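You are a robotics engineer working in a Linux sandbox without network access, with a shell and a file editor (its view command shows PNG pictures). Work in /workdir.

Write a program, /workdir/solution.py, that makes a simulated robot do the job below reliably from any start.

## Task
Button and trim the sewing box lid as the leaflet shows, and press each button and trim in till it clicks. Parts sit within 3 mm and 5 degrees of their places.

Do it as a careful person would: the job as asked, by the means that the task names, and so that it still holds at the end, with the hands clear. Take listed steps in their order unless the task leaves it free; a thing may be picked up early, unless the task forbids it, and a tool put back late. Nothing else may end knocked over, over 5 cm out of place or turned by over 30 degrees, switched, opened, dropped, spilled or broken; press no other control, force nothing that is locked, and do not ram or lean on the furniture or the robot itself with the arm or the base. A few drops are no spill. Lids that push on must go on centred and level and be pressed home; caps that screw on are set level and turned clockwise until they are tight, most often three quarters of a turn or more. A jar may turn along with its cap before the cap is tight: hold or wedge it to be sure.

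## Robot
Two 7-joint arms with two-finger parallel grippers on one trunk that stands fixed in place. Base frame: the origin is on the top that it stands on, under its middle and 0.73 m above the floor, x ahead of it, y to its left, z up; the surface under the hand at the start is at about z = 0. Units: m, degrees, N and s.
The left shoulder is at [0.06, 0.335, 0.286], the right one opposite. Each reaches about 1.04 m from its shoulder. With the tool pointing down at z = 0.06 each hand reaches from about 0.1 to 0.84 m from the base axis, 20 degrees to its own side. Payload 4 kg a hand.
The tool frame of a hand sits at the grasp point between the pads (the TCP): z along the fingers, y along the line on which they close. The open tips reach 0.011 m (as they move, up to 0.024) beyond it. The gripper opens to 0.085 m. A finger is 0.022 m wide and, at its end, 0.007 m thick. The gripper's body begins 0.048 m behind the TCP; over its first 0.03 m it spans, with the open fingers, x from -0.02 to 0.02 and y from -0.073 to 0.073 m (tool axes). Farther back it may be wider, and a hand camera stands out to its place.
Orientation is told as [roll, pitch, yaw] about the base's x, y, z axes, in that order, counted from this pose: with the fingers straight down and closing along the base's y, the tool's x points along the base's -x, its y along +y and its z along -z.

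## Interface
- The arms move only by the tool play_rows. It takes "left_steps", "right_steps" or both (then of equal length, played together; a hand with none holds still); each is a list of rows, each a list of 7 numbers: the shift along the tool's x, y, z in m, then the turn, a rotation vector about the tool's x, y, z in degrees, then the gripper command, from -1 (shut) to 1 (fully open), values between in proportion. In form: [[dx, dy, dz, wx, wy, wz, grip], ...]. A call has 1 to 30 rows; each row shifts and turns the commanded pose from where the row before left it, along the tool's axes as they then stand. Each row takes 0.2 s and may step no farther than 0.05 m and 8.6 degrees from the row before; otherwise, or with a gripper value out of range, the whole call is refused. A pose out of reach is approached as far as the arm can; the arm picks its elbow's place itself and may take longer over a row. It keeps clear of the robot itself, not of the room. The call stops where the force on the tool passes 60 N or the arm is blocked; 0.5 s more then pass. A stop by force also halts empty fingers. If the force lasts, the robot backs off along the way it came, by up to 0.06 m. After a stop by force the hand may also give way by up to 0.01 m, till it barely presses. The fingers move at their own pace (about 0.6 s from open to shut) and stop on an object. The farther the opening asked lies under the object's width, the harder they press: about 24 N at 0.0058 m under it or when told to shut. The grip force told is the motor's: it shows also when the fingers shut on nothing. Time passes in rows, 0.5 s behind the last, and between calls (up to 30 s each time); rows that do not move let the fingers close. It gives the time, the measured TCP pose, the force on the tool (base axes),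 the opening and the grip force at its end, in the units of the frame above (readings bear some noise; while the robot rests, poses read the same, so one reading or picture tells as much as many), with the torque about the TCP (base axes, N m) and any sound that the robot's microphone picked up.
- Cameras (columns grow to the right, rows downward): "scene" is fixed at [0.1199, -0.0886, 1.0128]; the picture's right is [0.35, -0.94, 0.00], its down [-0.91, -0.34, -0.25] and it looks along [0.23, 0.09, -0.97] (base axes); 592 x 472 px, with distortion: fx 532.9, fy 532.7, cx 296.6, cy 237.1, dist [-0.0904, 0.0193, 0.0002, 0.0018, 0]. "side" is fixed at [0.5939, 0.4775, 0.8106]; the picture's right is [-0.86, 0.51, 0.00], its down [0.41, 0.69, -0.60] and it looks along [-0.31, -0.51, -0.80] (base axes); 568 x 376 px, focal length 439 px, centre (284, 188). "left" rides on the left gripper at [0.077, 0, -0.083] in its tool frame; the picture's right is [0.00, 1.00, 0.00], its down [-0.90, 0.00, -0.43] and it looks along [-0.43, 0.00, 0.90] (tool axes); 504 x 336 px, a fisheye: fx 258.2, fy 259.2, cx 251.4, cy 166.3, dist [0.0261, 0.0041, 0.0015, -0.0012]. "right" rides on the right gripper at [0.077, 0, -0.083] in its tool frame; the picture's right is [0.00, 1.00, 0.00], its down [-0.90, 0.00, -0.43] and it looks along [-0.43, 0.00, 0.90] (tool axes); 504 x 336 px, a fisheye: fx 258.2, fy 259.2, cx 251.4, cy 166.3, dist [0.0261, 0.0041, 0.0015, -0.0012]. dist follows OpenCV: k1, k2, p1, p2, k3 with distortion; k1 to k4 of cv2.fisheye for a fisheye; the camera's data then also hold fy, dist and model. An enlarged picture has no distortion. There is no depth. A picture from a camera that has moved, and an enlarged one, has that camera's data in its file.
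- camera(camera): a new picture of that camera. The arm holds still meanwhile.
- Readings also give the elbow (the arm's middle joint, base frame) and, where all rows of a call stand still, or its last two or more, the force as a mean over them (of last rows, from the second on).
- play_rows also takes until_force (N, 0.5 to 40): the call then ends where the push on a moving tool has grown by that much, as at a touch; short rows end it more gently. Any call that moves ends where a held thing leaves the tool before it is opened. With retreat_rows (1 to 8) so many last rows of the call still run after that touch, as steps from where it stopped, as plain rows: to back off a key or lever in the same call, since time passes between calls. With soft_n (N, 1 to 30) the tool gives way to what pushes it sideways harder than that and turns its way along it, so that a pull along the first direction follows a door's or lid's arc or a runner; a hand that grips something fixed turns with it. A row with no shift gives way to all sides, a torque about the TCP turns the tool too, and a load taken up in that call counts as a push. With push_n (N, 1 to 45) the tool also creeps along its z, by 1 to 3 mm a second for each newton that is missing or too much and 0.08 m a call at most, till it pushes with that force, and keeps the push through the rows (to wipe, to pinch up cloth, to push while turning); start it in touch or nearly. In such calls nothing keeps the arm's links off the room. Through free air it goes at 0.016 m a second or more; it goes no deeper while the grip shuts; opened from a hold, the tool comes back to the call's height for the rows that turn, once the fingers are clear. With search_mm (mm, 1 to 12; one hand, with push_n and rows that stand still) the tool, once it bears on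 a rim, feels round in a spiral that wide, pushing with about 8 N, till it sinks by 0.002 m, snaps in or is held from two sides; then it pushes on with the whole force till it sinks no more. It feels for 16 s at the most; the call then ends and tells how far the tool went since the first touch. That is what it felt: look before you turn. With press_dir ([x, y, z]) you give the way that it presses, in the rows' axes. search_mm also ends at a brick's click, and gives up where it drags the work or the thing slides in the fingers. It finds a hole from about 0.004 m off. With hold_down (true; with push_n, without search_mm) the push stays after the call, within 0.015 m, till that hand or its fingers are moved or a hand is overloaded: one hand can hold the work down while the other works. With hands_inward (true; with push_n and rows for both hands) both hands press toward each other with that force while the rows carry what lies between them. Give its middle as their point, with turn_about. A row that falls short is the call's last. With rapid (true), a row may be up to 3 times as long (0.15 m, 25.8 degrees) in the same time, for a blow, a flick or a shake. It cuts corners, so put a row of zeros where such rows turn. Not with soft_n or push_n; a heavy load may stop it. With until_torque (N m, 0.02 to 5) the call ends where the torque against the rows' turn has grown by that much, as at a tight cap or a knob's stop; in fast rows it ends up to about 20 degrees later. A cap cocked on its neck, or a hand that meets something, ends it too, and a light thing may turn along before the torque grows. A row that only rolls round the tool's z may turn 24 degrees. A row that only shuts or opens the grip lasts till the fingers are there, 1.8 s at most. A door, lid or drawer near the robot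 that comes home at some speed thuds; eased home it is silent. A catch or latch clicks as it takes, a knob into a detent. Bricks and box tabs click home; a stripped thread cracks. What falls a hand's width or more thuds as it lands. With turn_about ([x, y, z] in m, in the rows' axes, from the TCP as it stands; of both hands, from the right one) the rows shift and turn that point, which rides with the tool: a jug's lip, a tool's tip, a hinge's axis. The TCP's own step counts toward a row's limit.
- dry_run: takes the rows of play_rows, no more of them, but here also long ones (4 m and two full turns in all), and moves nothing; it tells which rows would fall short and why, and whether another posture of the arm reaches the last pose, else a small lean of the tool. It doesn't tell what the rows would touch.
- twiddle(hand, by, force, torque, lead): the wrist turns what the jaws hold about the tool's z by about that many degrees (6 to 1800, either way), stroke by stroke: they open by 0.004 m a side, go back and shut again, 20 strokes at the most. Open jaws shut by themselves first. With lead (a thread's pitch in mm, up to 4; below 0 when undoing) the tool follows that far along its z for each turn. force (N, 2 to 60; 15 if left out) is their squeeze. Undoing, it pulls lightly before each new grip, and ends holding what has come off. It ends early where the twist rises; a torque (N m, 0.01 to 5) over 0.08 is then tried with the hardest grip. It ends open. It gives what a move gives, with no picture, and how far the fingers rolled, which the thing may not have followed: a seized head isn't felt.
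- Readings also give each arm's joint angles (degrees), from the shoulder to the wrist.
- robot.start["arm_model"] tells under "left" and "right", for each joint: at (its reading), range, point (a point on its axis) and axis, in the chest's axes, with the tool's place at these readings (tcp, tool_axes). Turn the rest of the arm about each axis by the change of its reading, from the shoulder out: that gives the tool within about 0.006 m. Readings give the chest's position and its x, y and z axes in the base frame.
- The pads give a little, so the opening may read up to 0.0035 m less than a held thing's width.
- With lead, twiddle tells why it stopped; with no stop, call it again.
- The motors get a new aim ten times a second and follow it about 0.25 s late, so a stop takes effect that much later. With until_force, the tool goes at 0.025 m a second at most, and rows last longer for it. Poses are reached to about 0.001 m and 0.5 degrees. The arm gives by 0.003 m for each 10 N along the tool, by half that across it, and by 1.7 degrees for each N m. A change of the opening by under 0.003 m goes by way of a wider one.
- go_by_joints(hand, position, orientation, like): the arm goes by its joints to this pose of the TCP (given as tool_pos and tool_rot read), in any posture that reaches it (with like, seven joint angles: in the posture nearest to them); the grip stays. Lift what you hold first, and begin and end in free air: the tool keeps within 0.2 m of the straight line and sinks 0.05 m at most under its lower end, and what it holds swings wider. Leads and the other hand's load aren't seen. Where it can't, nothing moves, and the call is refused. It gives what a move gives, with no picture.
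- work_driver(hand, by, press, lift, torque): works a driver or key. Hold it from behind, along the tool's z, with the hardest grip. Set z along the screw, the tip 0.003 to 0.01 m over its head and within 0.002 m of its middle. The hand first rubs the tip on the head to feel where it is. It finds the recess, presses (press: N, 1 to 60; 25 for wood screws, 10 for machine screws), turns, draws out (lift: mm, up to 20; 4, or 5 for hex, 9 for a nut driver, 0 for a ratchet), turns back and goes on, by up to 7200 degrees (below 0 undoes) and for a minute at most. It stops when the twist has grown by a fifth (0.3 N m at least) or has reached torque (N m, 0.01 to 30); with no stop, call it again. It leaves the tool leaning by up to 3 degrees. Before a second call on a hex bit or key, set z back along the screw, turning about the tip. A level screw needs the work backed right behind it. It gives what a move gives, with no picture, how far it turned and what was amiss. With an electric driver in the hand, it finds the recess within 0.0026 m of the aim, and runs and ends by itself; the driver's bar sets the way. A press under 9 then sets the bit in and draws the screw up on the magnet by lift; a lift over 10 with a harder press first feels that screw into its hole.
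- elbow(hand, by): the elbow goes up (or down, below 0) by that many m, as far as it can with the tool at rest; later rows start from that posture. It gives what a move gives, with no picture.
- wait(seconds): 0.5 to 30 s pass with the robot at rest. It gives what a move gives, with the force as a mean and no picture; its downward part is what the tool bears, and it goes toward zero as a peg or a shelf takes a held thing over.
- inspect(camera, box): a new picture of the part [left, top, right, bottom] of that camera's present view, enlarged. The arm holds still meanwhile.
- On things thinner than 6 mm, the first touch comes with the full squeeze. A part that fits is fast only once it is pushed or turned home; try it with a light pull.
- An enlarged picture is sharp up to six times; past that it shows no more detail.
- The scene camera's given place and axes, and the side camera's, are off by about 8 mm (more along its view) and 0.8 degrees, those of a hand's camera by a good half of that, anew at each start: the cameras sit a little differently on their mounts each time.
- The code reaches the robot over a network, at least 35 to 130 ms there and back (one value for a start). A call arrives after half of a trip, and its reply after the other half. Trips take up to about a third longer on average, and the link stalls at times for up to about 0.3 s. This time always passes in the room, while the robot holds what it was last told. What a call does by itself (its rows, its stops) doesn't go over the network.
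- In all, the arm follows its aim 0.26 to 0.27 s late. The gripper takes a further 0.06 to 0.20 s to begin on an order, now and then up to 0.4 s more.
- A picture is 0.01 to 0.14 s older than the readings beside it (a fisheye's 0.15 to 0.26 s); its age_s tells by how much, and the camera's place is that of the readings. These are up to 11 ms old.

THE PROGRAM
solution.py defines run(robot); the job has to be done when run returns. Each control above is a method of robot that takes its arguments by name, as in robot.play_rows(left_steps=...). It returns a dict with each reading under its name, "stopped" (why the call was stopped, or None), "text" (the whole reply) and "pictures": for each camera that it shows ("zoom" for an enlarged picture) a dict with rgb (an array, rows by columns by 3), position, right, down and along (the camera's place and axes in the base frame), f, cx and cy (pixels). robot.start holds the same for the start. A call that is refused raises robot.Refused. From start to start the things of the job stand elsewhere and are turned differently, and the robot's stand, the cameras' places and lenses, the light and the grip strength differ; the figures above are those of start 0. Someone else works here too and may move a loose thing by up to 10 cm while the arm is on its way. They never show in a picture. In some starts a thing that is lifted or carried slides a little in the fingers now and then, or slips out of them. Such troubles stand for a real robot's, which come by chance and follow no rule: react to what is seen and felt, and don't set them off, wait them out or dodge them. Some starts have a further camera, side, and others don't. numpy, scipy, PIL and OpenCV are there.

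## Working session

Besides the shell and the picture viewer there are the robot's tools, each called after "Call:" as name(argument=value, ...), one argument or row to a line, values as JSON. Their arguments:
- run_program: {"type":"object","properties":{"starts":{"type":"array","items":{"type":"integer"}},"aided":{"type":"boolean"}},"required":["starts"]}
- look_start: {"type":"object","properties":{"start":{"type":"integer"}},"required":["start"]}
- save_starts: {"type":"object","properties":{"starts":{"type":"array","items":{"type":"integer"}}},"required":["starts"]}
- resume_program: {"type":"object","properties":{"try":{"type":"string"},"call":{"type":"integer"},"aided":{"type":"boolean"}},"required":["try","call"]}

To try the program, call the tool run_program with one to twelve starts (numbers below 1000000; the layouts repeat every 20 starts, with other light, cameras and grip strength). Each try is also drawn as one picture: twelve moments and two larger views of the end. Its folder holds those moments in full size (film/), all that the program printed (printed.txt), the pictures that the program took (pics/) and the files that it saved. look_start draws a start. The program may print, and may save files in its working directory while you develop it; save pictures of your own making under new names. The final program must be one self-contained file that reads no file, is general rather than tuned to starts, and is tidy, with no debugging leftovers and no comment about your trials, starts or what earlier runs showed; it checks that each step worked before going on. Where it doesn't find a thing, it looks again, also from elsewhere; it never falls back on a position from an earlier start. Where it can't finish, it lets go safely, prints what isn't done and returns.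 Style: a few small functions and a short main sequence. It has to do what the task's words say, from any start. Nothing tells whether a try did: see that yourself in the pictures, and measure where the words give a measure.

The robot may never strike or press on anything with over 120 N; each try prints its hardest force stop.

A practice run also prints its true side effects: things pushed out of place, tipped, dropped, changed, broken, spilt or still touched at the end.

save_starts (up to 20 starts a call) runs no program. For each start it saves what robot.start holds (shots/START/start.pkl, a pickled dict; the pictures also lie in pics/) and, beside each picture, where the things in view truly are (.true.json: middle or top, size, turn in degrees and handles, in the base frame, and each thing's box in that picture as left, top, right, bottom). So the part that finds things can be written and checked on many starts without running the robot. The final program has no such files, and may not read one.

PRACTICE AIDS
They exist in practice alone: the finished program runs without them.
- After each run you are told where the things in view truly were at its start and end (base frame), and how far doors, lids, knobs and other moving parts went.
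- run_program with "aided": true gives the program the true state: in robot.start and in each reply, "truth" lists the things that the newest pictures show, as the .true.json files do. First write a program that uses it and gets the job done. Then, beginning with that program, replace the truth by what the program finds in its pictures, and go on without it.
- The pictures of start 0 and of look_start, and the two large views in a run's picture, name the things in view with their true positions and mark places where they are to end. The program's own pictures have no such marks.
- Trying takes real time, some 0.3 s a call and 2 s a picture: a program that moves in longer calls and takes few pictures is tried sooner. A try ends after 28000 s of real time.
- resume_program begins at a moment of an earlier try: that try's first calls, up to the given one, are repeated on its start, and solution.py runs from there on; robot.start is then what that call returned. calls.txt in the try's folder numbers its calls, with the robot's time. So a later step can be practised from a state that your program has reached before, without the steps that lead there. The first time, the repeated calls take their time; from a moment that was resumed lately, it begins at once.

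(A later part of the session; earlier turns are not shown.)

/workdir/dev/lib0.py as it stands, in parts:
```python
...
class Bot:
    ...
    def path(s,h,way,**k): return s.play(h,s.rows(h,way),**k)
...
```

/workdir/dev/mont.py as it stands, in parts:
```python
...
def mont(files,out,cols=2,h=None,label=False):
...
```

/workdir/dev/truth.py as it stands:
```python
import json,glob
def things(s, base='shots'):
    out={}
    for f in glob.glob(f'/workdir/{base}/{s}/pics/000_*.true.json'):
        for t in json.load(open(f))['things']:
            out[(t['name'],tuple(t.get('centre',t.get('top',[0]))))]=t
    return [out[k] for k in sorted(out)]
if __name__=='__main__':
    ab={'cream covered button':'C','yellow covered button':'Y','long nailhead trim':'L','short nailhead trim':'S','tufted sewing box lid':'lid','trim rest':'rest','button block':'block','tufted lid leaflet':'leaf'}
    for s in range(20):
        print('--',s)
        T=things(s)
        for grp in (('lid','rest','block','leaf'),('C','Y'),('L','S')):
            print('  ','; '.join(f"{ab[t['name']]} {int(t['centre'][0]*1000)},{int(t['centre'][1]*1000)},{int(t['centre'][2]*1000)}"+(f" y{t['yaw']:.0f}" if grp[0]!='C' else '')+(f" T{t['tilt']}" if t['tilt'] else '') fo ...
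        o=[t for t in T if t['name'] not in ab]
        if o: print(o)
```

```bash
cd /workdir; python3 dev/truth.py; cat > dev/data.py <<'E'
import pickle, glob, cv2, numpy as np
def load(run):
    L=pickle.load(open(run+'/log.pkl','rb'))
    for d in L:
        if 'png' in d: d['rgb']=cv2.imdecode(d['png'],1)
    return L
RUNS=sorted(glob.glob('/workdir/runs/00[78]_*'))
E
python3 - <<'E'
import sys; sys.path.insert(0,'/workdir/dev')
from data import *
L=load(RUNS[0])
for d in L: print(d['cam'],d['tag'] if isinstance(d['tag'],str) else (d['tag'][0],d['tag'][1]['name'][:6]),d['rgb'].shape[:2],round(d['f']),end='; ')
print(L[-1].keys()); print(L[-1]['tag']); 
E
```

```text
-- 0
   block 356,135,10 y-90; rest 376,-314,8 y-86; leaf 625,-90,133 y-90; lid 335,-70,19 y87
   C 176,203,14; C 202,174,14 T180; C 439,271,14; C 499,159,14; Y 180,-100,14; Y 383,161,20; Y 483,46,14; Y 593,163,14
   L 378,-334,17 y4; L 483,-121,10 y-89; S 375,-294,17 y-86; S 451,-382,14 y95 T5
-- 1
   block 356,35,10 y-90; leaf 630,-194,133 y-90; lid 356,-175,19 y-90
   C 124,-96,14; C 143,-188,14; C 223,17,14; C 503,-201,14; Y 204,-174,14; Y 436,127,14; Y 500,2,14; Y 516,52,14
   L 347,-345,17 y4; L 353,-425,17 y4; S 350,-385,17 y-86; S 406,-510,10 y81 T180
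[{'name': 'cross stretcher', 'centre': [0.381, 0.245, 0.006], 'size': [0.212, 0.024, 0.011], 'yaw': -90.0, 'tilt': 0, 'foot_top_z': [0.0, 0.011], 'box': [361, 106, 475, 134]}]
-- 2
   block 356,35,10 y-90; lid 380,-157,19 y-88
   C 136,-31,14; C 160,-135,14; C 181,41,14; C 251,-185,14; Y 196,-203,14; Y 374,134,14; Y 435,119,14; Y 534,46,14
   L 326,-332,17 y9; L 338,-411,17 y9; S 332,-371,17 y-81; S 415,-449,14 y-87 T5
[{'name': 'blue remnant', 'centre': [0.31, -0.61, 0.013], 'corners': [[0.234, -0.691, 0.001], [0.364, -0.701, 0.001], [0.371, -0.531, 0.001], [0.208, -0.528, 0.005]], 'top_z': 0.046, 'own_corners': [[0.208, -0.528, 0.005], [0.234, -0.691, 0.001], [0.364, -0.701, 0.001], [0.371, -0.531, 0.001]], 'lies_open': 0.38, 'box': [-53, 29, 6, 146]}, {'name': 'red remnant', 'centre': [0.506, -0.609, 0.013], 'corners': [[0.416, -0.666, 0.003], [0.579, -0.697, 0.001], [0.598, -0.536, 0.009], [0.417, -0.533, 0.03]], 'top_z': 0.04, 'own_corners': [[0.442, -0.546, 0.001], [0.416, -0.666, 0.003], [0.566, -0.694, 0.001], [0.598, -0.536, 0.009]], 'lies_open': 0.39, 'box': [-39, 144, 20, 224]}]
-- 3
   block 354,21,10 y-90; lid 348,-174,19 y-86
   C 123,-169,14; C 178,-19,14; C 303,105,14; C 551,43,14; Y 204,-122,14; Y 453,98,14; Y 481,-66,14; Y 502,45,14 T180
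   L 366,-425,17 y0; L 366,-345,17 y0; S 366,-385,17 y-90; S 436,-471,14 y91 T5
[{'name': 'blue remnant', 'centre': [0.31, -0.61, 0.013], 'corners': [[0.234, -0.69, 0.001], [0.364, -0.7, 0.001], [0.371, -0.531, 0.001], [0.208, -0.528, 0.005]], 'top_z': 0.046, 'own_corners': [[0.208, -0.528, 0.005], [0.234, -0.69, 0.001], [0.364, -0.7, 0.001], [0.371, -0.531, 0.001]], 'lies_open': 0.38, 'box': [-53, 32, 14, 154]}, {'name': 'red remnant', 'centre': [0.506, -0.609, 0.013], 'corners': [[0.417, -0.666, 0.003], [0.579, -0.697, 0.001], [0.598, -0.535, 0.009], [0.418, -0.532, 0.03]], 'top_z': 0.04, 'own_corners': [[0.442, -0.546, 0.001], [0.417, -0.666, 0.003], [0.566, -0.694, 0.001], [0.598, -0.535, 0.009]], 'lies_open': 0.39, 'box': [-33, 154, 32, 237]}]
-- 4
   rest 387,-359,8 y-92; leaf 625,-140,133 y-90; lid 353,-130,19 y-92
   C 98,1,14; C 118,-79,14; C 162,135,14; C 491,-38,14; Y 221,22,14; Y 361,163,14; Y 445,173,14; Y 518,153,14
   L 386,-379,17 y-2; L 388,-299,17 y-2; S 385,-419,17 y-92; S 387,-339,17 y-92
[{'name': 'blue remnant', 'centre': [0.31, -0.56, 0.013], 'corners': [[0.234, -0.64, 0.001], [0.364, -0.65, 0.001], [0.371, -0.481, 0.001], [0.208, -0.478, 0.005]], 'top_z': 0.046, 'own_corners': [[0.208, -0.478, 0.005], [0.234, -0.64, 0.001], [0.364, -0.65, 0.001], [0.371, -0.481, 0.001]], 'lies_open': 0.38, 'box': [-43, -62, 42, 68]}]
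-- 5
   leaf 626,-224,133 y-89; lid 356,-175,19 y-90
   C 194,-51,14; C 385,-8,19 T8; C 478,-16,14; C 506,52,14; Y 109,-50,14; Y 182,-202,14; Y 204,-161,14; Y 433,-22,11 T96
   L 360,-425,17 y0; L 360,-345,17 y0; S 360,-465,17 y-90; S 360,-385,17 y-90
[{'name': 'blue remnant', 'centre': [0.31, -0.61, 0.013], 'corners': [[0.234, -0.691, 0.001], [0.364, -0.701, 0.001], [0.371, -0.531, 0.001], [0.208, -0.528, 0.005]], 'top_z': 0.046, 'own_corners': [[0.208, -0.528, 0.005], [0.234, -0.691, 0.001], [0.364, -0.701, 0.001], [0.371, -0.531, 0.001]], 'lies_open': 0.38, 'box': [-44, -55, 31, 72]}, {'name': 'red remnant', 'centre': [0.506, -0.609, 0.013], 'corners': [[0.416, -0.666, 0.003], [0.579, -0.697, 0.001], [0.598, -0.536, 0.009], [0.417, -0.533, 0.03]], 'top_z': 0.04, 'own_corners': [[0.442, -0.546, 0.001], [0.416, -0.666, 0.003], [0.566, -0.694, 0.001], [0.598, -0.536, 0.009]], 'lies_open': 0.39, 'box': [-45, 52, 24, 151]}]
-- 6
   block 356,35,10 y-90; lid 362,-181,19 y-88
   C 173,-129,14; C 193,-186,14; C 365,177,14; C 431,-22,14; Y 169,-83,14; Y 199,58,14; Y 501,97,14; Y 546,70,14
   L 355,-348,17 y3; L 359,-428,17 y3; S 357,-388,17 y-87; S 360,-468,17 y-87
[{'name': 'blue remnant', 'centre': [0.31, -0.61, 0.013], 'corners': [[0.234, -0.691, 0.001], [0.364, -0.701, 0.001], [0.371, -0.531, 0.001], [0.208, -0.528, 0.005]], 'top_z': 0.046, 'own_corners': [[0.208, -0.528, 0.005], [0.234, -0.691, 0.001], [0.364, -0.701, 0.001], [0.371, -0.531, 0.001]], 'lies_open': 0.38, 'box': [-53, 25, 8, 143]}, {'name': 'red remnant', 'centre': [0.506, -0.609, 0.013], 'corners': [[0.416, -0.666, 0.003], [0.579, -0.697, 0.001], [0.598, -0.536, 0.009], [0.417, -0.533, 0.03]], 'top_z': 0.04, 'own_corners': [[0.442, -0.546, 0.001], [0.416, -0.666, 0.003], [0.566, -0.694, 0.001], [0.598, -0.536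, 0.009]], 'lies_open': 0.39, 'box': [-38, 140, 22, 222]}]
-- 7
   rest 384,-309,8 y-88; leaf 625,-90,133 y-90; lid 356,-75,19 y-90
   C 76,49,14; C 162,-17,14; C 210,87,14; C 484,85,14; Y 273,200,14; Y 373,192,14 T134; Y 492,-161,14; Y 506,216,14
   L 382,-249,17 y2; L 384,-329,17 y2; S 383,-289,17 y-88; S 385,-369,17 y-88
[{'name': 'red remnant', 'centre': [0.506, -0.509, 0.013], 'corners': [[0.417, -0.566, 0.003], [0.579, -0.597, 0.001], [0.598, -0.435, 0.009], [0.418, -0.432, 0.03]], 'top_z': 0.04, 'own_corners': [[0.442, -0.446, 0.001], [0.417, -0.566, 0.003], [0.566, -0.594, 0.001], [0.598, -0.435, 0.009]], 'lies_open': 0.39, 'box': [-17, 43, 65, 148]}]
-- 8
   block 367,96,10 y-88; rest 359,-358,8 y-91; lid 356,-125,19 y-90
   C 222,-83,14; C 229,67,14; C 312,29,14; C 346,183,14 T180; Y 153,40,14; Y 435,200,14; Y 485,184,14; Y 490,-8,14
   L 358,-378,17 y-1; L 490,-170,10 y97; S 358,-418,17 y-91; S 359,-338,17 y-91
[{'name': 'red remnant', 'centre': [0.506, -0.559, 0.013], 'corners': [[0.417, -0.616, 0.003], [0.579, -0.647, 0.001], [0.598, -0.485, 0.009], [0.418, -0.482, 0.03]], 'top_z': 0.04, 'own_corners': [[0.442, -0.496, 0.001], [0.417, -0.616, 0.003], [0.566, -0.644, 0.001], [0.598, -0.485, 0.009]], 'lies_open': 0.39, 'box': [-33, 145, 31, 229]}]
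-- 9
   block 344,71,10 y-89; lid 356,-175,19 y-90
   C 177,6,14; C 386,-31,11 T90; C 484,-214,14; C 485,-167,14; Y 229,-85,14; Y 436,144,14; Y 501,-41,14; Y 551,78,14
   L 353,-426,17 y-2; L 356,-346,17 y-2; S 286,-477,14 y96 T5; S 355,-386,17 y-92
[{'name': 'blue remnant', 'centre': [0.31, -0.61, 0.013], 'corners': [[0.234, -0.69, 0.001], [0.364, -0.7, 0.001], [0.371, -0.531, 0.001], [0.208, -0.528, 0.005]], 'top_z': 0.046, 'own_corners': [[0.208, -0.528, 0.005], [0.234, -0.69, 0.001], [0.364, -0.7, 0.001], [0.371, -0.531, 0.001]], 'lies_open': 0.38, 'box': [-48, 26, 30, 144]}, {'name': 'red remnant', 'centre': [0.506, -0.609, 0.013], 'corners': [[0.417, -0.666, 0.003], [0.579, -0.697, 0.001], [0.598, -0.535, 0.009], [0.418, -0.532, 0.03]], 'top_z': 0.04, 'own_corners': [[0.442, -0.546, 0.001], [0.417, -0.666, 0.003], [0.566, -0.694, 0.001], [0.598, -0.535, 0.009]], 'lies_open': 0.39, 'box': [-20, 140, 43, 221]}]
-- 10
   leaf 623,-202,133 y-90; lid 363,-179,19 y-88
   C 223,-151,14; C 408,-31,10 T90; C 488,-55,14; C 546,94,14; Y 153,-95,14; Y 158,-48,14; Y 161,63,14; Y 226,31,14
   L 356,-425,17 y0; L 356,-345,17 y0; S 265,-482,13 y111 T4; S 356,-385,17 y-90
[{'name': 'blue remnant', 'centre': [0.31, -0.61, 0.013], 'corners': [[0.234, -0.69, 0.001], [0.364, -0.7, 0.001], [0.371, -0.531, 0.001], [0.208, -0.528, 0.005]], 'top_z': 0.046, 'own_corners': [[0.208, -0.528, 0.005], [0.234, -0.69, 0.001], [0.364, -0.7, 0.001], [0.371, -0.531, 0.001]], 'lies_open': 0.38, 'box': [-43, -35, 13, 69]}, {'name': 'red remnant', 'centre': [0.506, -0.609, 0.013], 'corners': [[0.417, -0.666, 0.003], [0.579, -0.697, 0.001], [0.598, -0.535, 0.009], [0.418, -0.532, 0.03]], 'top_z': 0.04, 'own_corners': [[0.442, -0.546, 0.001], [0.417, -0.666, 0.003], [0.566, -0.694, 0.001], [0.598, -0.535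, 0.009]], 'lies_open': 0.39, 'box': [-53, 50, 17, 154]}]
-- 11
   block 356,35,10 y-90; rest 354,-399,8 y-86; leaf 621,-166,133 y-91; lid 356,-175,19 y-90
   C 131,-6,14; C 215,-39,14; C 393,174,14; C 492,-99,14; Y 181,-84,14; Y 214,-201,14; Y 490,-2,14; Y 578,118,14
   L 351,-339,17 y4; L 356,-419,17 y4; S 353,-379,17 y-86; S 358,-459,17 y-86
-- 12
   leaf 626,-217,133 y-90; lid 356,-175,19 y-90
   C 99,-67,14; C 202,-57,14; C 207,-5,14; C 490,-62,14; Y 105,52,14; Y 299,-31,14 T180; Y 503,120,14; Y 529,71,14
   L 324,-350,17 y2; L 327,-430,17 y2; S 237,-486,13 y105 T4; S 333,-390,17 y-97
[{'name': 'blue remnant', 'centre': [0.31, -0.61, 0.013], 'corners': [[0.234, -0.691, 0.001], [0.364, -0.701, 0.001], [0.371, -0.531, 0.001], [0.208, -0.528, 0.005]], 'top_z': 0.046, 'own_corners': [[0.208, -0.528, 0.005], [0.234, -0.691, 0.001], [0.364, -0.701, 0.001], [0.371, -0.531, 0.001]], 'lies_open': 0.38, 'box': [-45, -53, 36, 74]}, {'name': 'red remnant', 'centre': [0.506, -0.609, 0.013], 'corners': [[0.416, -0.666, 0.003], [0.579, -0.697, 0.001], [0.598, -0.536, 0.009], [0.417, -0.533, 0.03]], 'top_z': 0.04, 'own_corners': [[0.442, -0.546, 0.001], [0.416, -0.666, 0.003], [0.566, -0.694, 0.001], [0.598, -0.536, 0.009]], 'lies_open': 0.39, 'box': [-40, 51, 30, 150]}]
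-- 13
   rest 380,-309,8 y-89; leaf 627,-93,133 y-89; lid 355,-74,19 y-89
   C 138,5,14; C 441,223,14; C 484,-154,14; C 491,-11,14; Y 124,59,14; Y 185,147,14; Y 215,-59,14; Y 386,261,13 T17
   L 379,-249,17 y1; L 380,-329,17 y1; S 380,-289,17 y-89; S 381,-369,17 y-89
[{'name': 'red remnant', 'centre': [0.506, -0.509, 0.013], 'corners': [[0.417, -0.566, 0.003], [0.579, -0.597, 0.001], [0.598, -0.435, 0.009], [0.418, -0.432, 0.03]], 'top_z': 0.04, 'own_corners': [[0.442, -0.446, 0.001], [0.417, -0.566, 0.003], [0.566, -0.594, 0.001], [0.598, -0.435, 0.009]], 'lies_open': 0.39, 'box': [-44, 42, 33, 152]}]
-- 14
   leaf 625,-90,133 y-90; lid 356,-75,19 y-90
   C 110,-60,14; C 187,-28,14; C 221,-120,14; C 486,14,14; Y 197,198,14; Y 383,210,14; Y 431,243,14; Y 495,67,14
   L 371,-322,17 y-2; L 373,-242,17 y-2; S 359,-415,10 y96 T180; S 372,-282,17 y-92
[{'name': 'blue remnant', 'centre': [0.31, -0.51, 0.013], 'corners': [[0.234, -0.59, 0.001], [0.364, -0.6, 0.001], [0.371, -0.431, 0.001], [0.209, -0.426, 0.004]], 'top_z': 0.046, 'own_corners': [[0.209, -0.426, 0.004], [0.234, -0.59, 0.001], [0.364, -0.6, 0.001], [0.371, -0.431, 0.001]], 'lies_open': 0.38, 'box': [-43, -77, 63, 67]}, {'name': 'red remnant', 'centre': [0.506, -0.509, 0.013], 'corners': [[0.417, -0.566, 0.003], [0.579, -0.597, 0.001], [0.598, -0.435, 0.009], [0.418, -0.432, 0.03]], 'top_z': 0.04, 'own_corners': [[0.442, -0.446, 0.001], [0.417, -0.566, 0.003], [0.566, -0.594, 0.001], [0.598, -0.435, 0.009]], 'lies_open': 0.39, 'box': [-30, 37, 52, 148]}]
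-- 15
   block 356,135,10 y-90; rest 374,-312,8 y-90; leaf 631,-138,133 y-90; lid 356,-75,19 y-90
   C 127,-28,14; C 433,250,14; C 496,-103,14; C 507,181,14; Y 128,108,14; Y 485,9,14; Y 488,-54,14; Y 620,117,14
   L 373,-252,17 y0; L 374,-332,17 y0; S 374,-372,17 y-90; S 374,-292,17 y-90
-- 16
   rest 384,-297,8 y-83; leaf 628,-100,133 y-91; lid 350,-58,19 y-91
   C 156,-49,14; C 363,202,14; C 495,90,14; C 505,160,14; Y 162,156,14; Y 209,76,14; Y 424,216,14; Y 505,289,14
   L 376,-237,17 y7; L 386,-317,17 y7; S 381,-277,17 y-83; S 419,-409,10 y-99 T180
[{'name': 'red remnant', 'centre': [0.506, -0.509, 0.013], 'corners': [[0.417, -0.566, 0.003], [0.579, -0.597, 0.001], [0.598, -0.435, 0.009], [0.417, -0.432, 0.029]], 'top_z': 0.04, 'own_corners': [[0.443, -0.447, 0.001], [0.417, -0.566, 0.003], [0.566, -0.594, 0.001], [0.598, -0.435, 0.009]], 'lies_open': 0.39, 'box': [-39, 44, 33, 146]}]
-- 17
   block 356,135,10 y-90; lid 357,-71,19 y-86
   C 104,8,14; C 273,204,14; C 461,257,14; C 490,-5,14; Y 177,178,14; Y 200,-141,14; Y 490,45,14; Y 507,187,14
   L 371,-320,17 y-3; L 375,-241,17 y-3; S 370,-360,17 y-93; S 373,-280,17 y-93
[{'name': 'blue remnant', 'centre': [0.31, -0.51, 0.013], 'corners': [[0.234, -0.59, 0.001], [0.364, -0.6, 0.001], [0.371, -0.431, 0.001], [0.208, -0.428, 0.005]], 'top_z': 0.046, 'own_corners': [[0.208, -0.428, 0.005], [0.234, -0.59, 0.001], [0.364, -0.6, 0.001], [0.371, -0.431, 0.001]], 'lies_open': 0.38, 'box': [-50, -12, 16, 113]}, {'name': 'red remnant', 'centre': [0.506, -0.509, 0.013], 'corners': [[0.417, -0.566, 0.003], [0.579, -0.597, 0.001], [0.598, -0.435, 0.009], [0.418, -0.432, 0.03]], 'top_z': 0.04, 'own_corners': [[0.442, -0.446, 0.001], [0.417, -0.566, 0.003], [0.566, -0.594, 0.001], [0.598, -0.435, 0.009]], 'lies_open': 0.39, 'box':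 [-42, 103, 19, 189]}]
-- 18
   rest 356,-405,8 y-90; lid 354,-175,19 y-92
   C 155,-114,14; C 400,105,14; C 480,-161,14; C 486,-116,14; Y 202,5,14; Y 343,96,14; Y 364,161,14; Y 517,107,14
   L 356,-425,17 y0; L 356,-345,17 y0; S 356,-465,17 y-90; S 356,-385,17 y-90
[{'name': 'blue remnant', 'centre': [0.31, -0.61, 0.013], 'corners': [[0.234, -0.691, 0.001], [0.364, -0.701, 0.001], [0.371, -0.531, 0.001], [0.208, -0.528, 0.005]], 'top_z': 0.046, 'own_corners': [[0.208, -0.528, 0.005], [0.234, -0.691, 0.001], [0.364, -0.701, 0.001], [0.371, -0.531, 0.001]], 'lies_open': 0.38, 'box': [-35, 33, 33, 136]}, {'name': 'red remnant', 'centre': [0.506, -0.609, 0.013], 'corners': [[0.416, -0.666, 0.003], [0.579, -0.697, 0.001], [0.598, -0.536, 0.009], [0.417, -0.533, 0.03]], 'top_z': 0.04, 'own_corners': [[0.442, -0.546, 0.001], [0.416, -0.666, 0.003], [0.566, -0.694, 0.001], [0.598, -0.536, 0.009]], 'lies_open': 0.39, 'box': [-11, 132, 44, 204]}]
-- 19
   leaf 617,-192,133 y-92; lid 356,-175,19 y-90
   C 160,34,8 T58; C 435,119,14; C 470,172,14; C 479,-166,14; Y 102,-56,14; Y 204,-183,14; Y 210,-110,14; Y 480,-25,14
   L 334,-343,17 y5; L 341,-423,17 y5; S 337,-383,17 y-85; S 344,-463,17 y-85
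[{'name': 'blue remnant', 'centre': [0.31, -0.61, 0.013], 'corners': [[0.234, -0.691, 0.001], [0.364, -0.701, 0.001], [0.371, -0.531, 0.001], [0.208, -0.528, 0.005]], 'top_z': 0.046, 'own_corners': [[0.208, -0.528, 0.005], [0.234, -0.691, 0.001], [0.364, -0.701, 0.001], [0.371, -0.531, 0.001]], 'lies_open': 0.38, 'box': [-44, -59, 42, 71]}, {'name': 'red remnant', 'centre': [0.506, -0.609, 0.013], 'corners': [[0.416, -0.666, 0.003], [0.579, -0.697, 0.001], [0.598, -0.536, 0.009], [0.417, -0.533, 0.03]], 'top_z': 0.04, 'own_corners': [[0.442, -0.546, 0.001], [0.416, -0.666, 0.003], [0.566, -0.694, 0.001], [0.598, -0.536, 0.009]], 'lies_open': 0.39, 'box': [-38, 47, 35, 148]}]
left  (336, 504) 258; right  (336, 504) 258; scene  (472, 592) 533; scene scene (476, 592) 1181; scene scene (476, 592) 1150; scene scene (476, 592) 1236; scene scene (476, 592) 1256; scene scene (476, 592) 1253; scene scene (476, 592) 1202; right cal (504, 504) 484; right cal (504, 504) 314; right cal (504, 504) 404; right cal (504, 504) 312; right cal (504, 504) 438; right ('trim', 'long n') (504, 504) 474; right ('trim', 'long n') (504, 504) 550; right ('trim', 'long n') (504, 504) 426; right ('trim', 'short ') (504, 504) 479; right ('trim', 'short ') (504, 504) 673; right ('trim', 'short ') (504, 504) 640; right ('trim', 'short ') (504, 504) 474; right ('trim', 'short ') (504, 504) 602; right ('trim', 'short ') (504, 504) 818; left cal (504, 504) 486; left cal (504, 504) 309; left cal (504, 504) 401; left cal (504, 504) 310; left cal (504, 504) 441; right ('wide', 'cream ') (504, 504) 500; right ('btn', 'cream ') (504, 504) 1880; right ('btn', 'cream ') (504, 504) 1688; right ('btn', 'cream ') (504, 504) 1101; right ('btn', 'cream ') (504, 504) 1604; left ('wide', 'yellow') (504, 504) 497; left ('btn',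 'yellow') (504, 504) 1880; left ('btn', 'yellow') (504, 504) 915; left ('btn', 'yellow') (504, 504) 1669; left ('btn', 'yellow') (504, 504) 949; left ('wide', 'cream ') (504, 504) 497; left ('btn', 'cream ') (504, 504) 1880; left ('btn', 'cream ') (504, 504) 923; left ('btn', 'cream ') (504, 504) 1683; left ('btn', 'cream ') (504, 504) 940; left ('wide', 'cream ') (504, 504) 497; left ('btn', 'cream ') (504, 504) 1880; left ('btn', 'cream ') (504, 504) 920; left ('btn', 'cream ') (504, 504) 1696; left ('btn', 'cream ') (504, 504) 1108; right ('wide', 'cream ') (504, 504) 500; right ('btn', 'cream ') (504, 504) 1880; right ('btn', 'cream ') (504, 504) 1705; right ('btn', 'cream ') (504, 504) 1281; right ('btn', 'cream ') (504, 504) 1097; left ('wide', 'yellow') (504, 504) 503; left ('btn', 'yellow') (504, 504) 1880; left ('btn', 'yellow') (504, 504) 1089; left ('btn', 'yellow') (504, 504) 1719; left ('btn', 'yellow') (504, 504) 954; dict_keys(['position', 'right', 'down', 'along', 'f', 'cx', 'cy', 'age_s', 'png', 'cam', 'tag', 'call', 'stack', 'truth', 'state', 'rgb'])
('btn', {'name': 'yellow covered button', 'centre': [0.483, 0.046, 0.014], 'size': [0.022, 0.022, 0.027], 'yaw': 143.0, 'tilt': 0, 'foot_top_z': [0.0, 0.027]})
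```

View /workdir/start0/pics/000_scene.png

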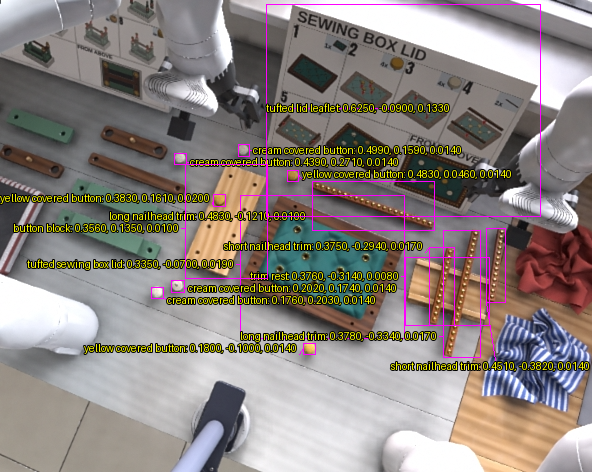

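```bash
cd /workdir; python3 - <<'E'
import sys; sys.path.insert(0,'/workdir/dev')
from data import *; from mont import mont
ims=[]
for r in RUNS:
    L=load(r)
    B=[d for d in L if d['tag'] and d['tag'][0]=='btn']
    # first group and third
    groups={}
    for d in B: groups.setdefault(tuple(d['tag'][1]['centre']),[]).append(d)
    G=list(groups.values())
    for g in (G[0],G[-2]):
        g=(g+g)[:4]
        ims+=[d['rgb'][...,::-1].copy() for d in g]
mont(ims,'dev/a.png',8,125)
print([r[-7:] for r in RUNS])
E
```

```text
['_start0', '_start1', '_start5', '_start7', 'start23', 'start28', 'start29', 'start30', 'start32', 'start33', 'start34', 'start36', 'start38', 'start39']
```

View /workdir/dev/a.png

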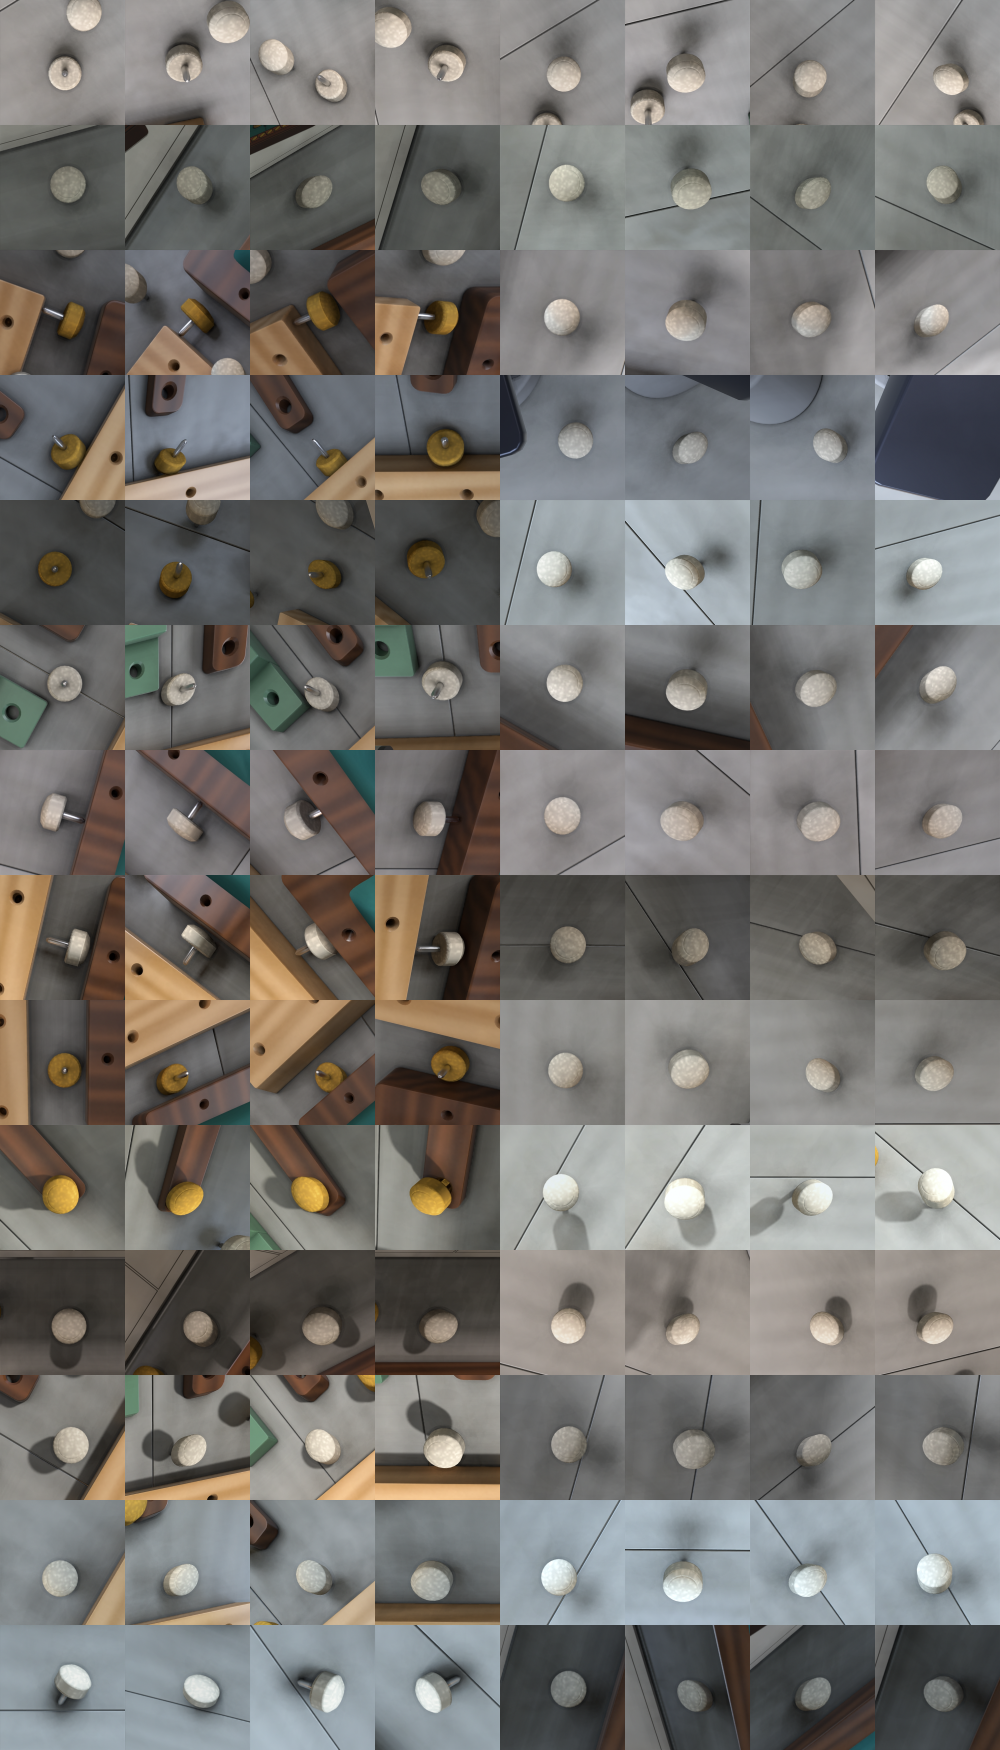

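```bash
cd /workdir; python3 - <<'E'
import sys; sys.path.insert(0,'/workdir/dev')
from data import *; from mont import mont
ims=[]
for r in [RUNS[i] for i in (1,2,3,6,7,9,12,13)]:
    L=load(r)
    B=[d for d in L if d['tag'] and d['tag'][0]=='btn']
    groups={}
    for d in B: groups.setdefault(tuple(d['tag'][1]['centre']),[]).append(d)
    G=list(groups.values())
    for g in (G[0],G[-2]):
      for d in (g[0],g[2]):
        im=cv2.GaussianBlur(d['rgb'].astype(np.float32),(0,0),2)+2
        lg=np.log(im); w=lg[...,0]-lg[...,2]
        w-=np.median(w)
        ims+=[d['rgb'][...,::-1].copy(), cv2.applyColorMap(np.clip(w*640+64,0,255).astype(np.uint8),cv2.COLORMAP_TURBO)]
mont(ims,'dev/a.png',8,200)
E
```

```text
(no output)
```

View /workdir/dev/a.png

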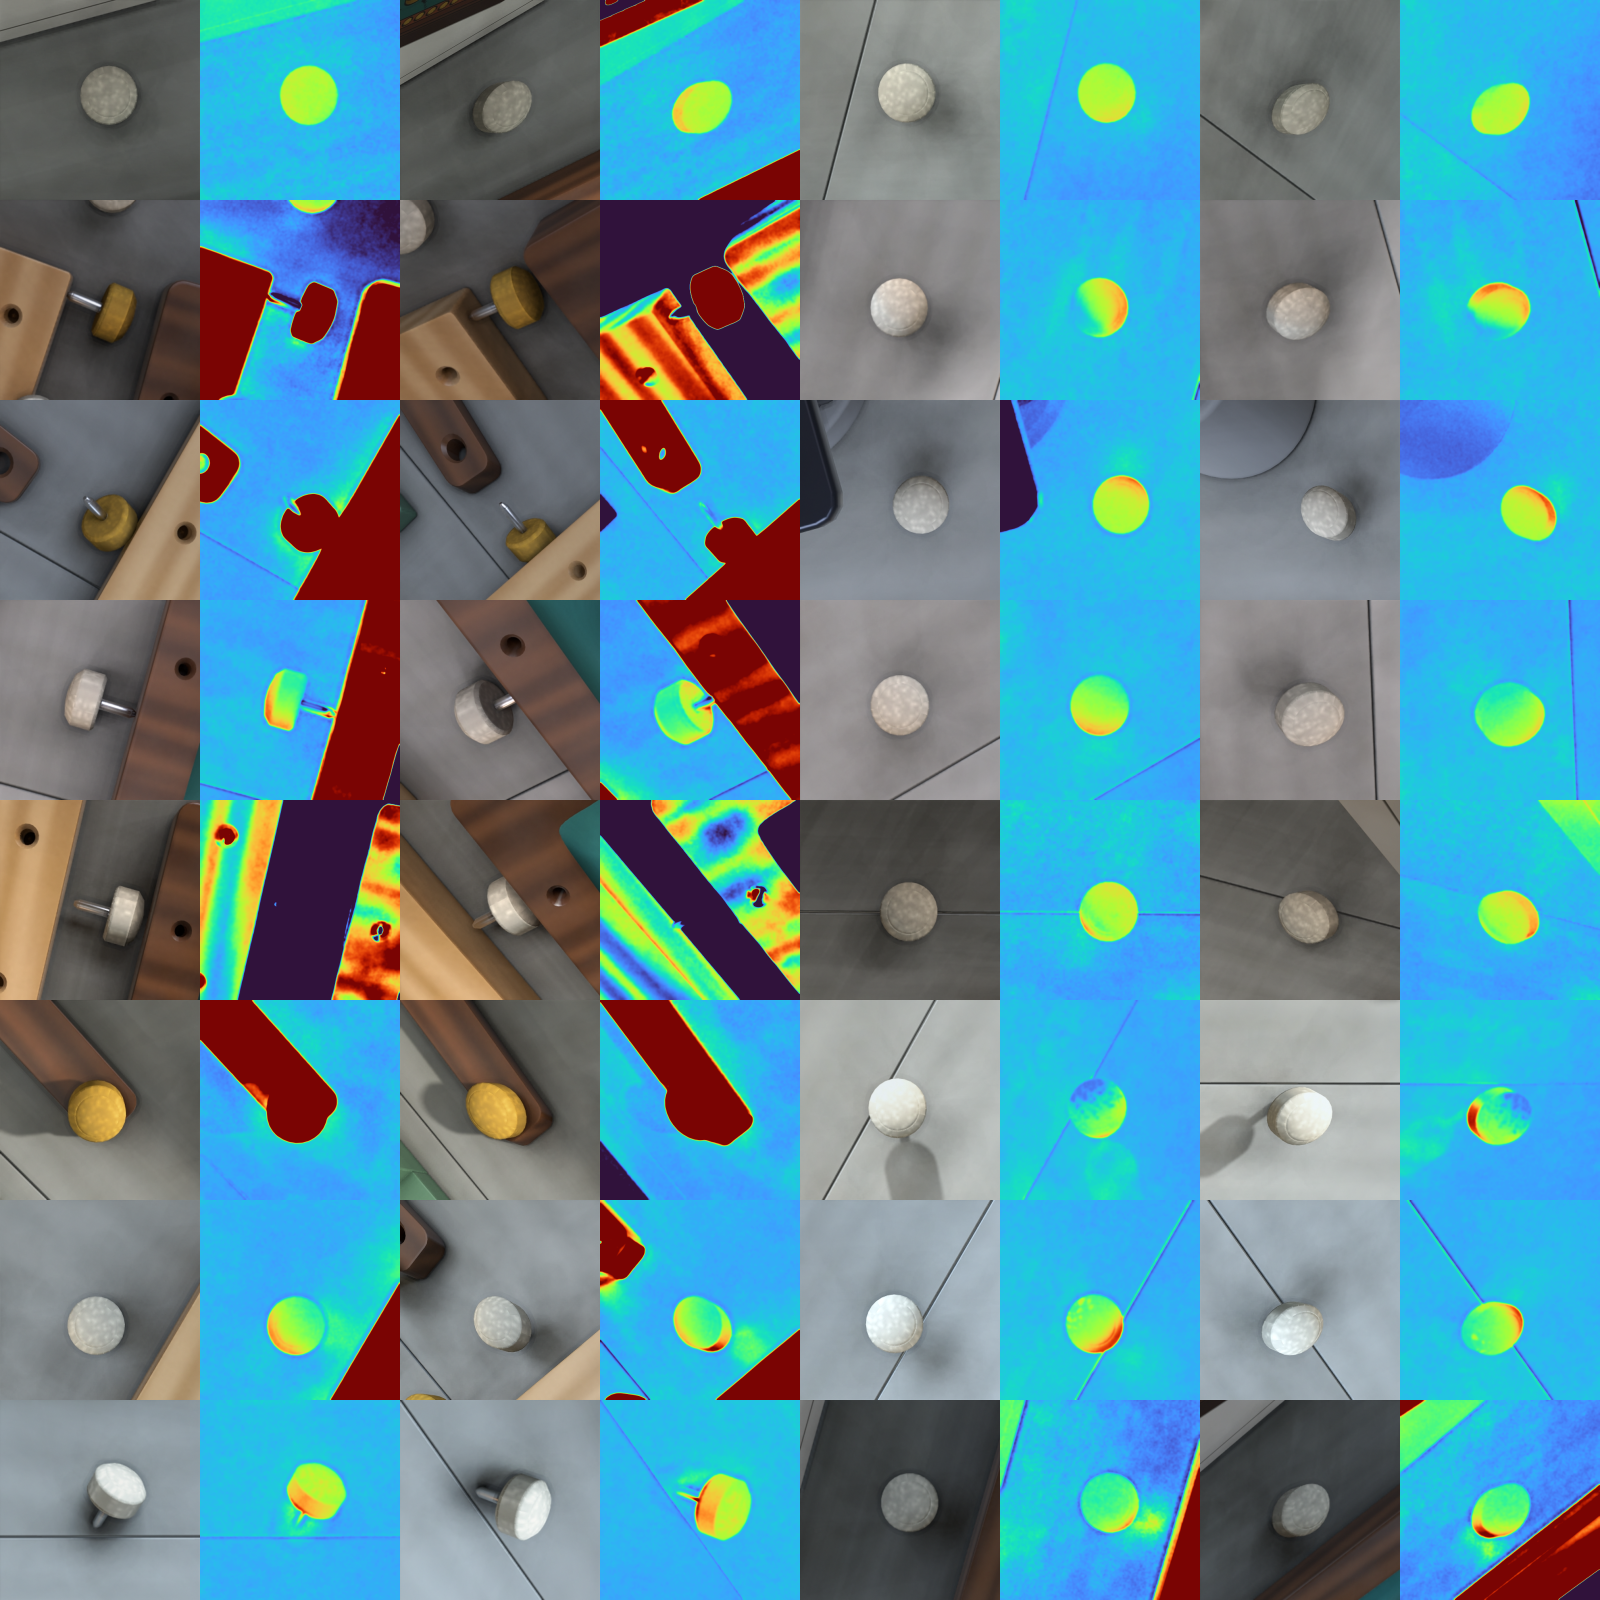

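```bash
cd /workdir; python3 - <<'E'
import sys; sys.path.insert(0,'/workdir/dev')
from data import *; from mont import mont
ims=[]
for r in [RUNS[i] for i in (0,1,7,10,11)]:
    L=load(r)
    B=[d for d in L if d['tag'] and d['tag'][0]=='trim']
    B=(B+B)[:6]
    ims+=[d['rgb'][...,::-1].copy() for d in B]
mont(ims,'dev/a.png',6,300)
ims=[]
for r in [RUNS[i] for i in (1,9)]:
    L=load(r)
    ims+=[d['rgb'][...,::-1].copy() for d in L if d['tag']=='scene']
mont(ims,'dev/b.png',3,400)
E
```

```text
(no output)
```

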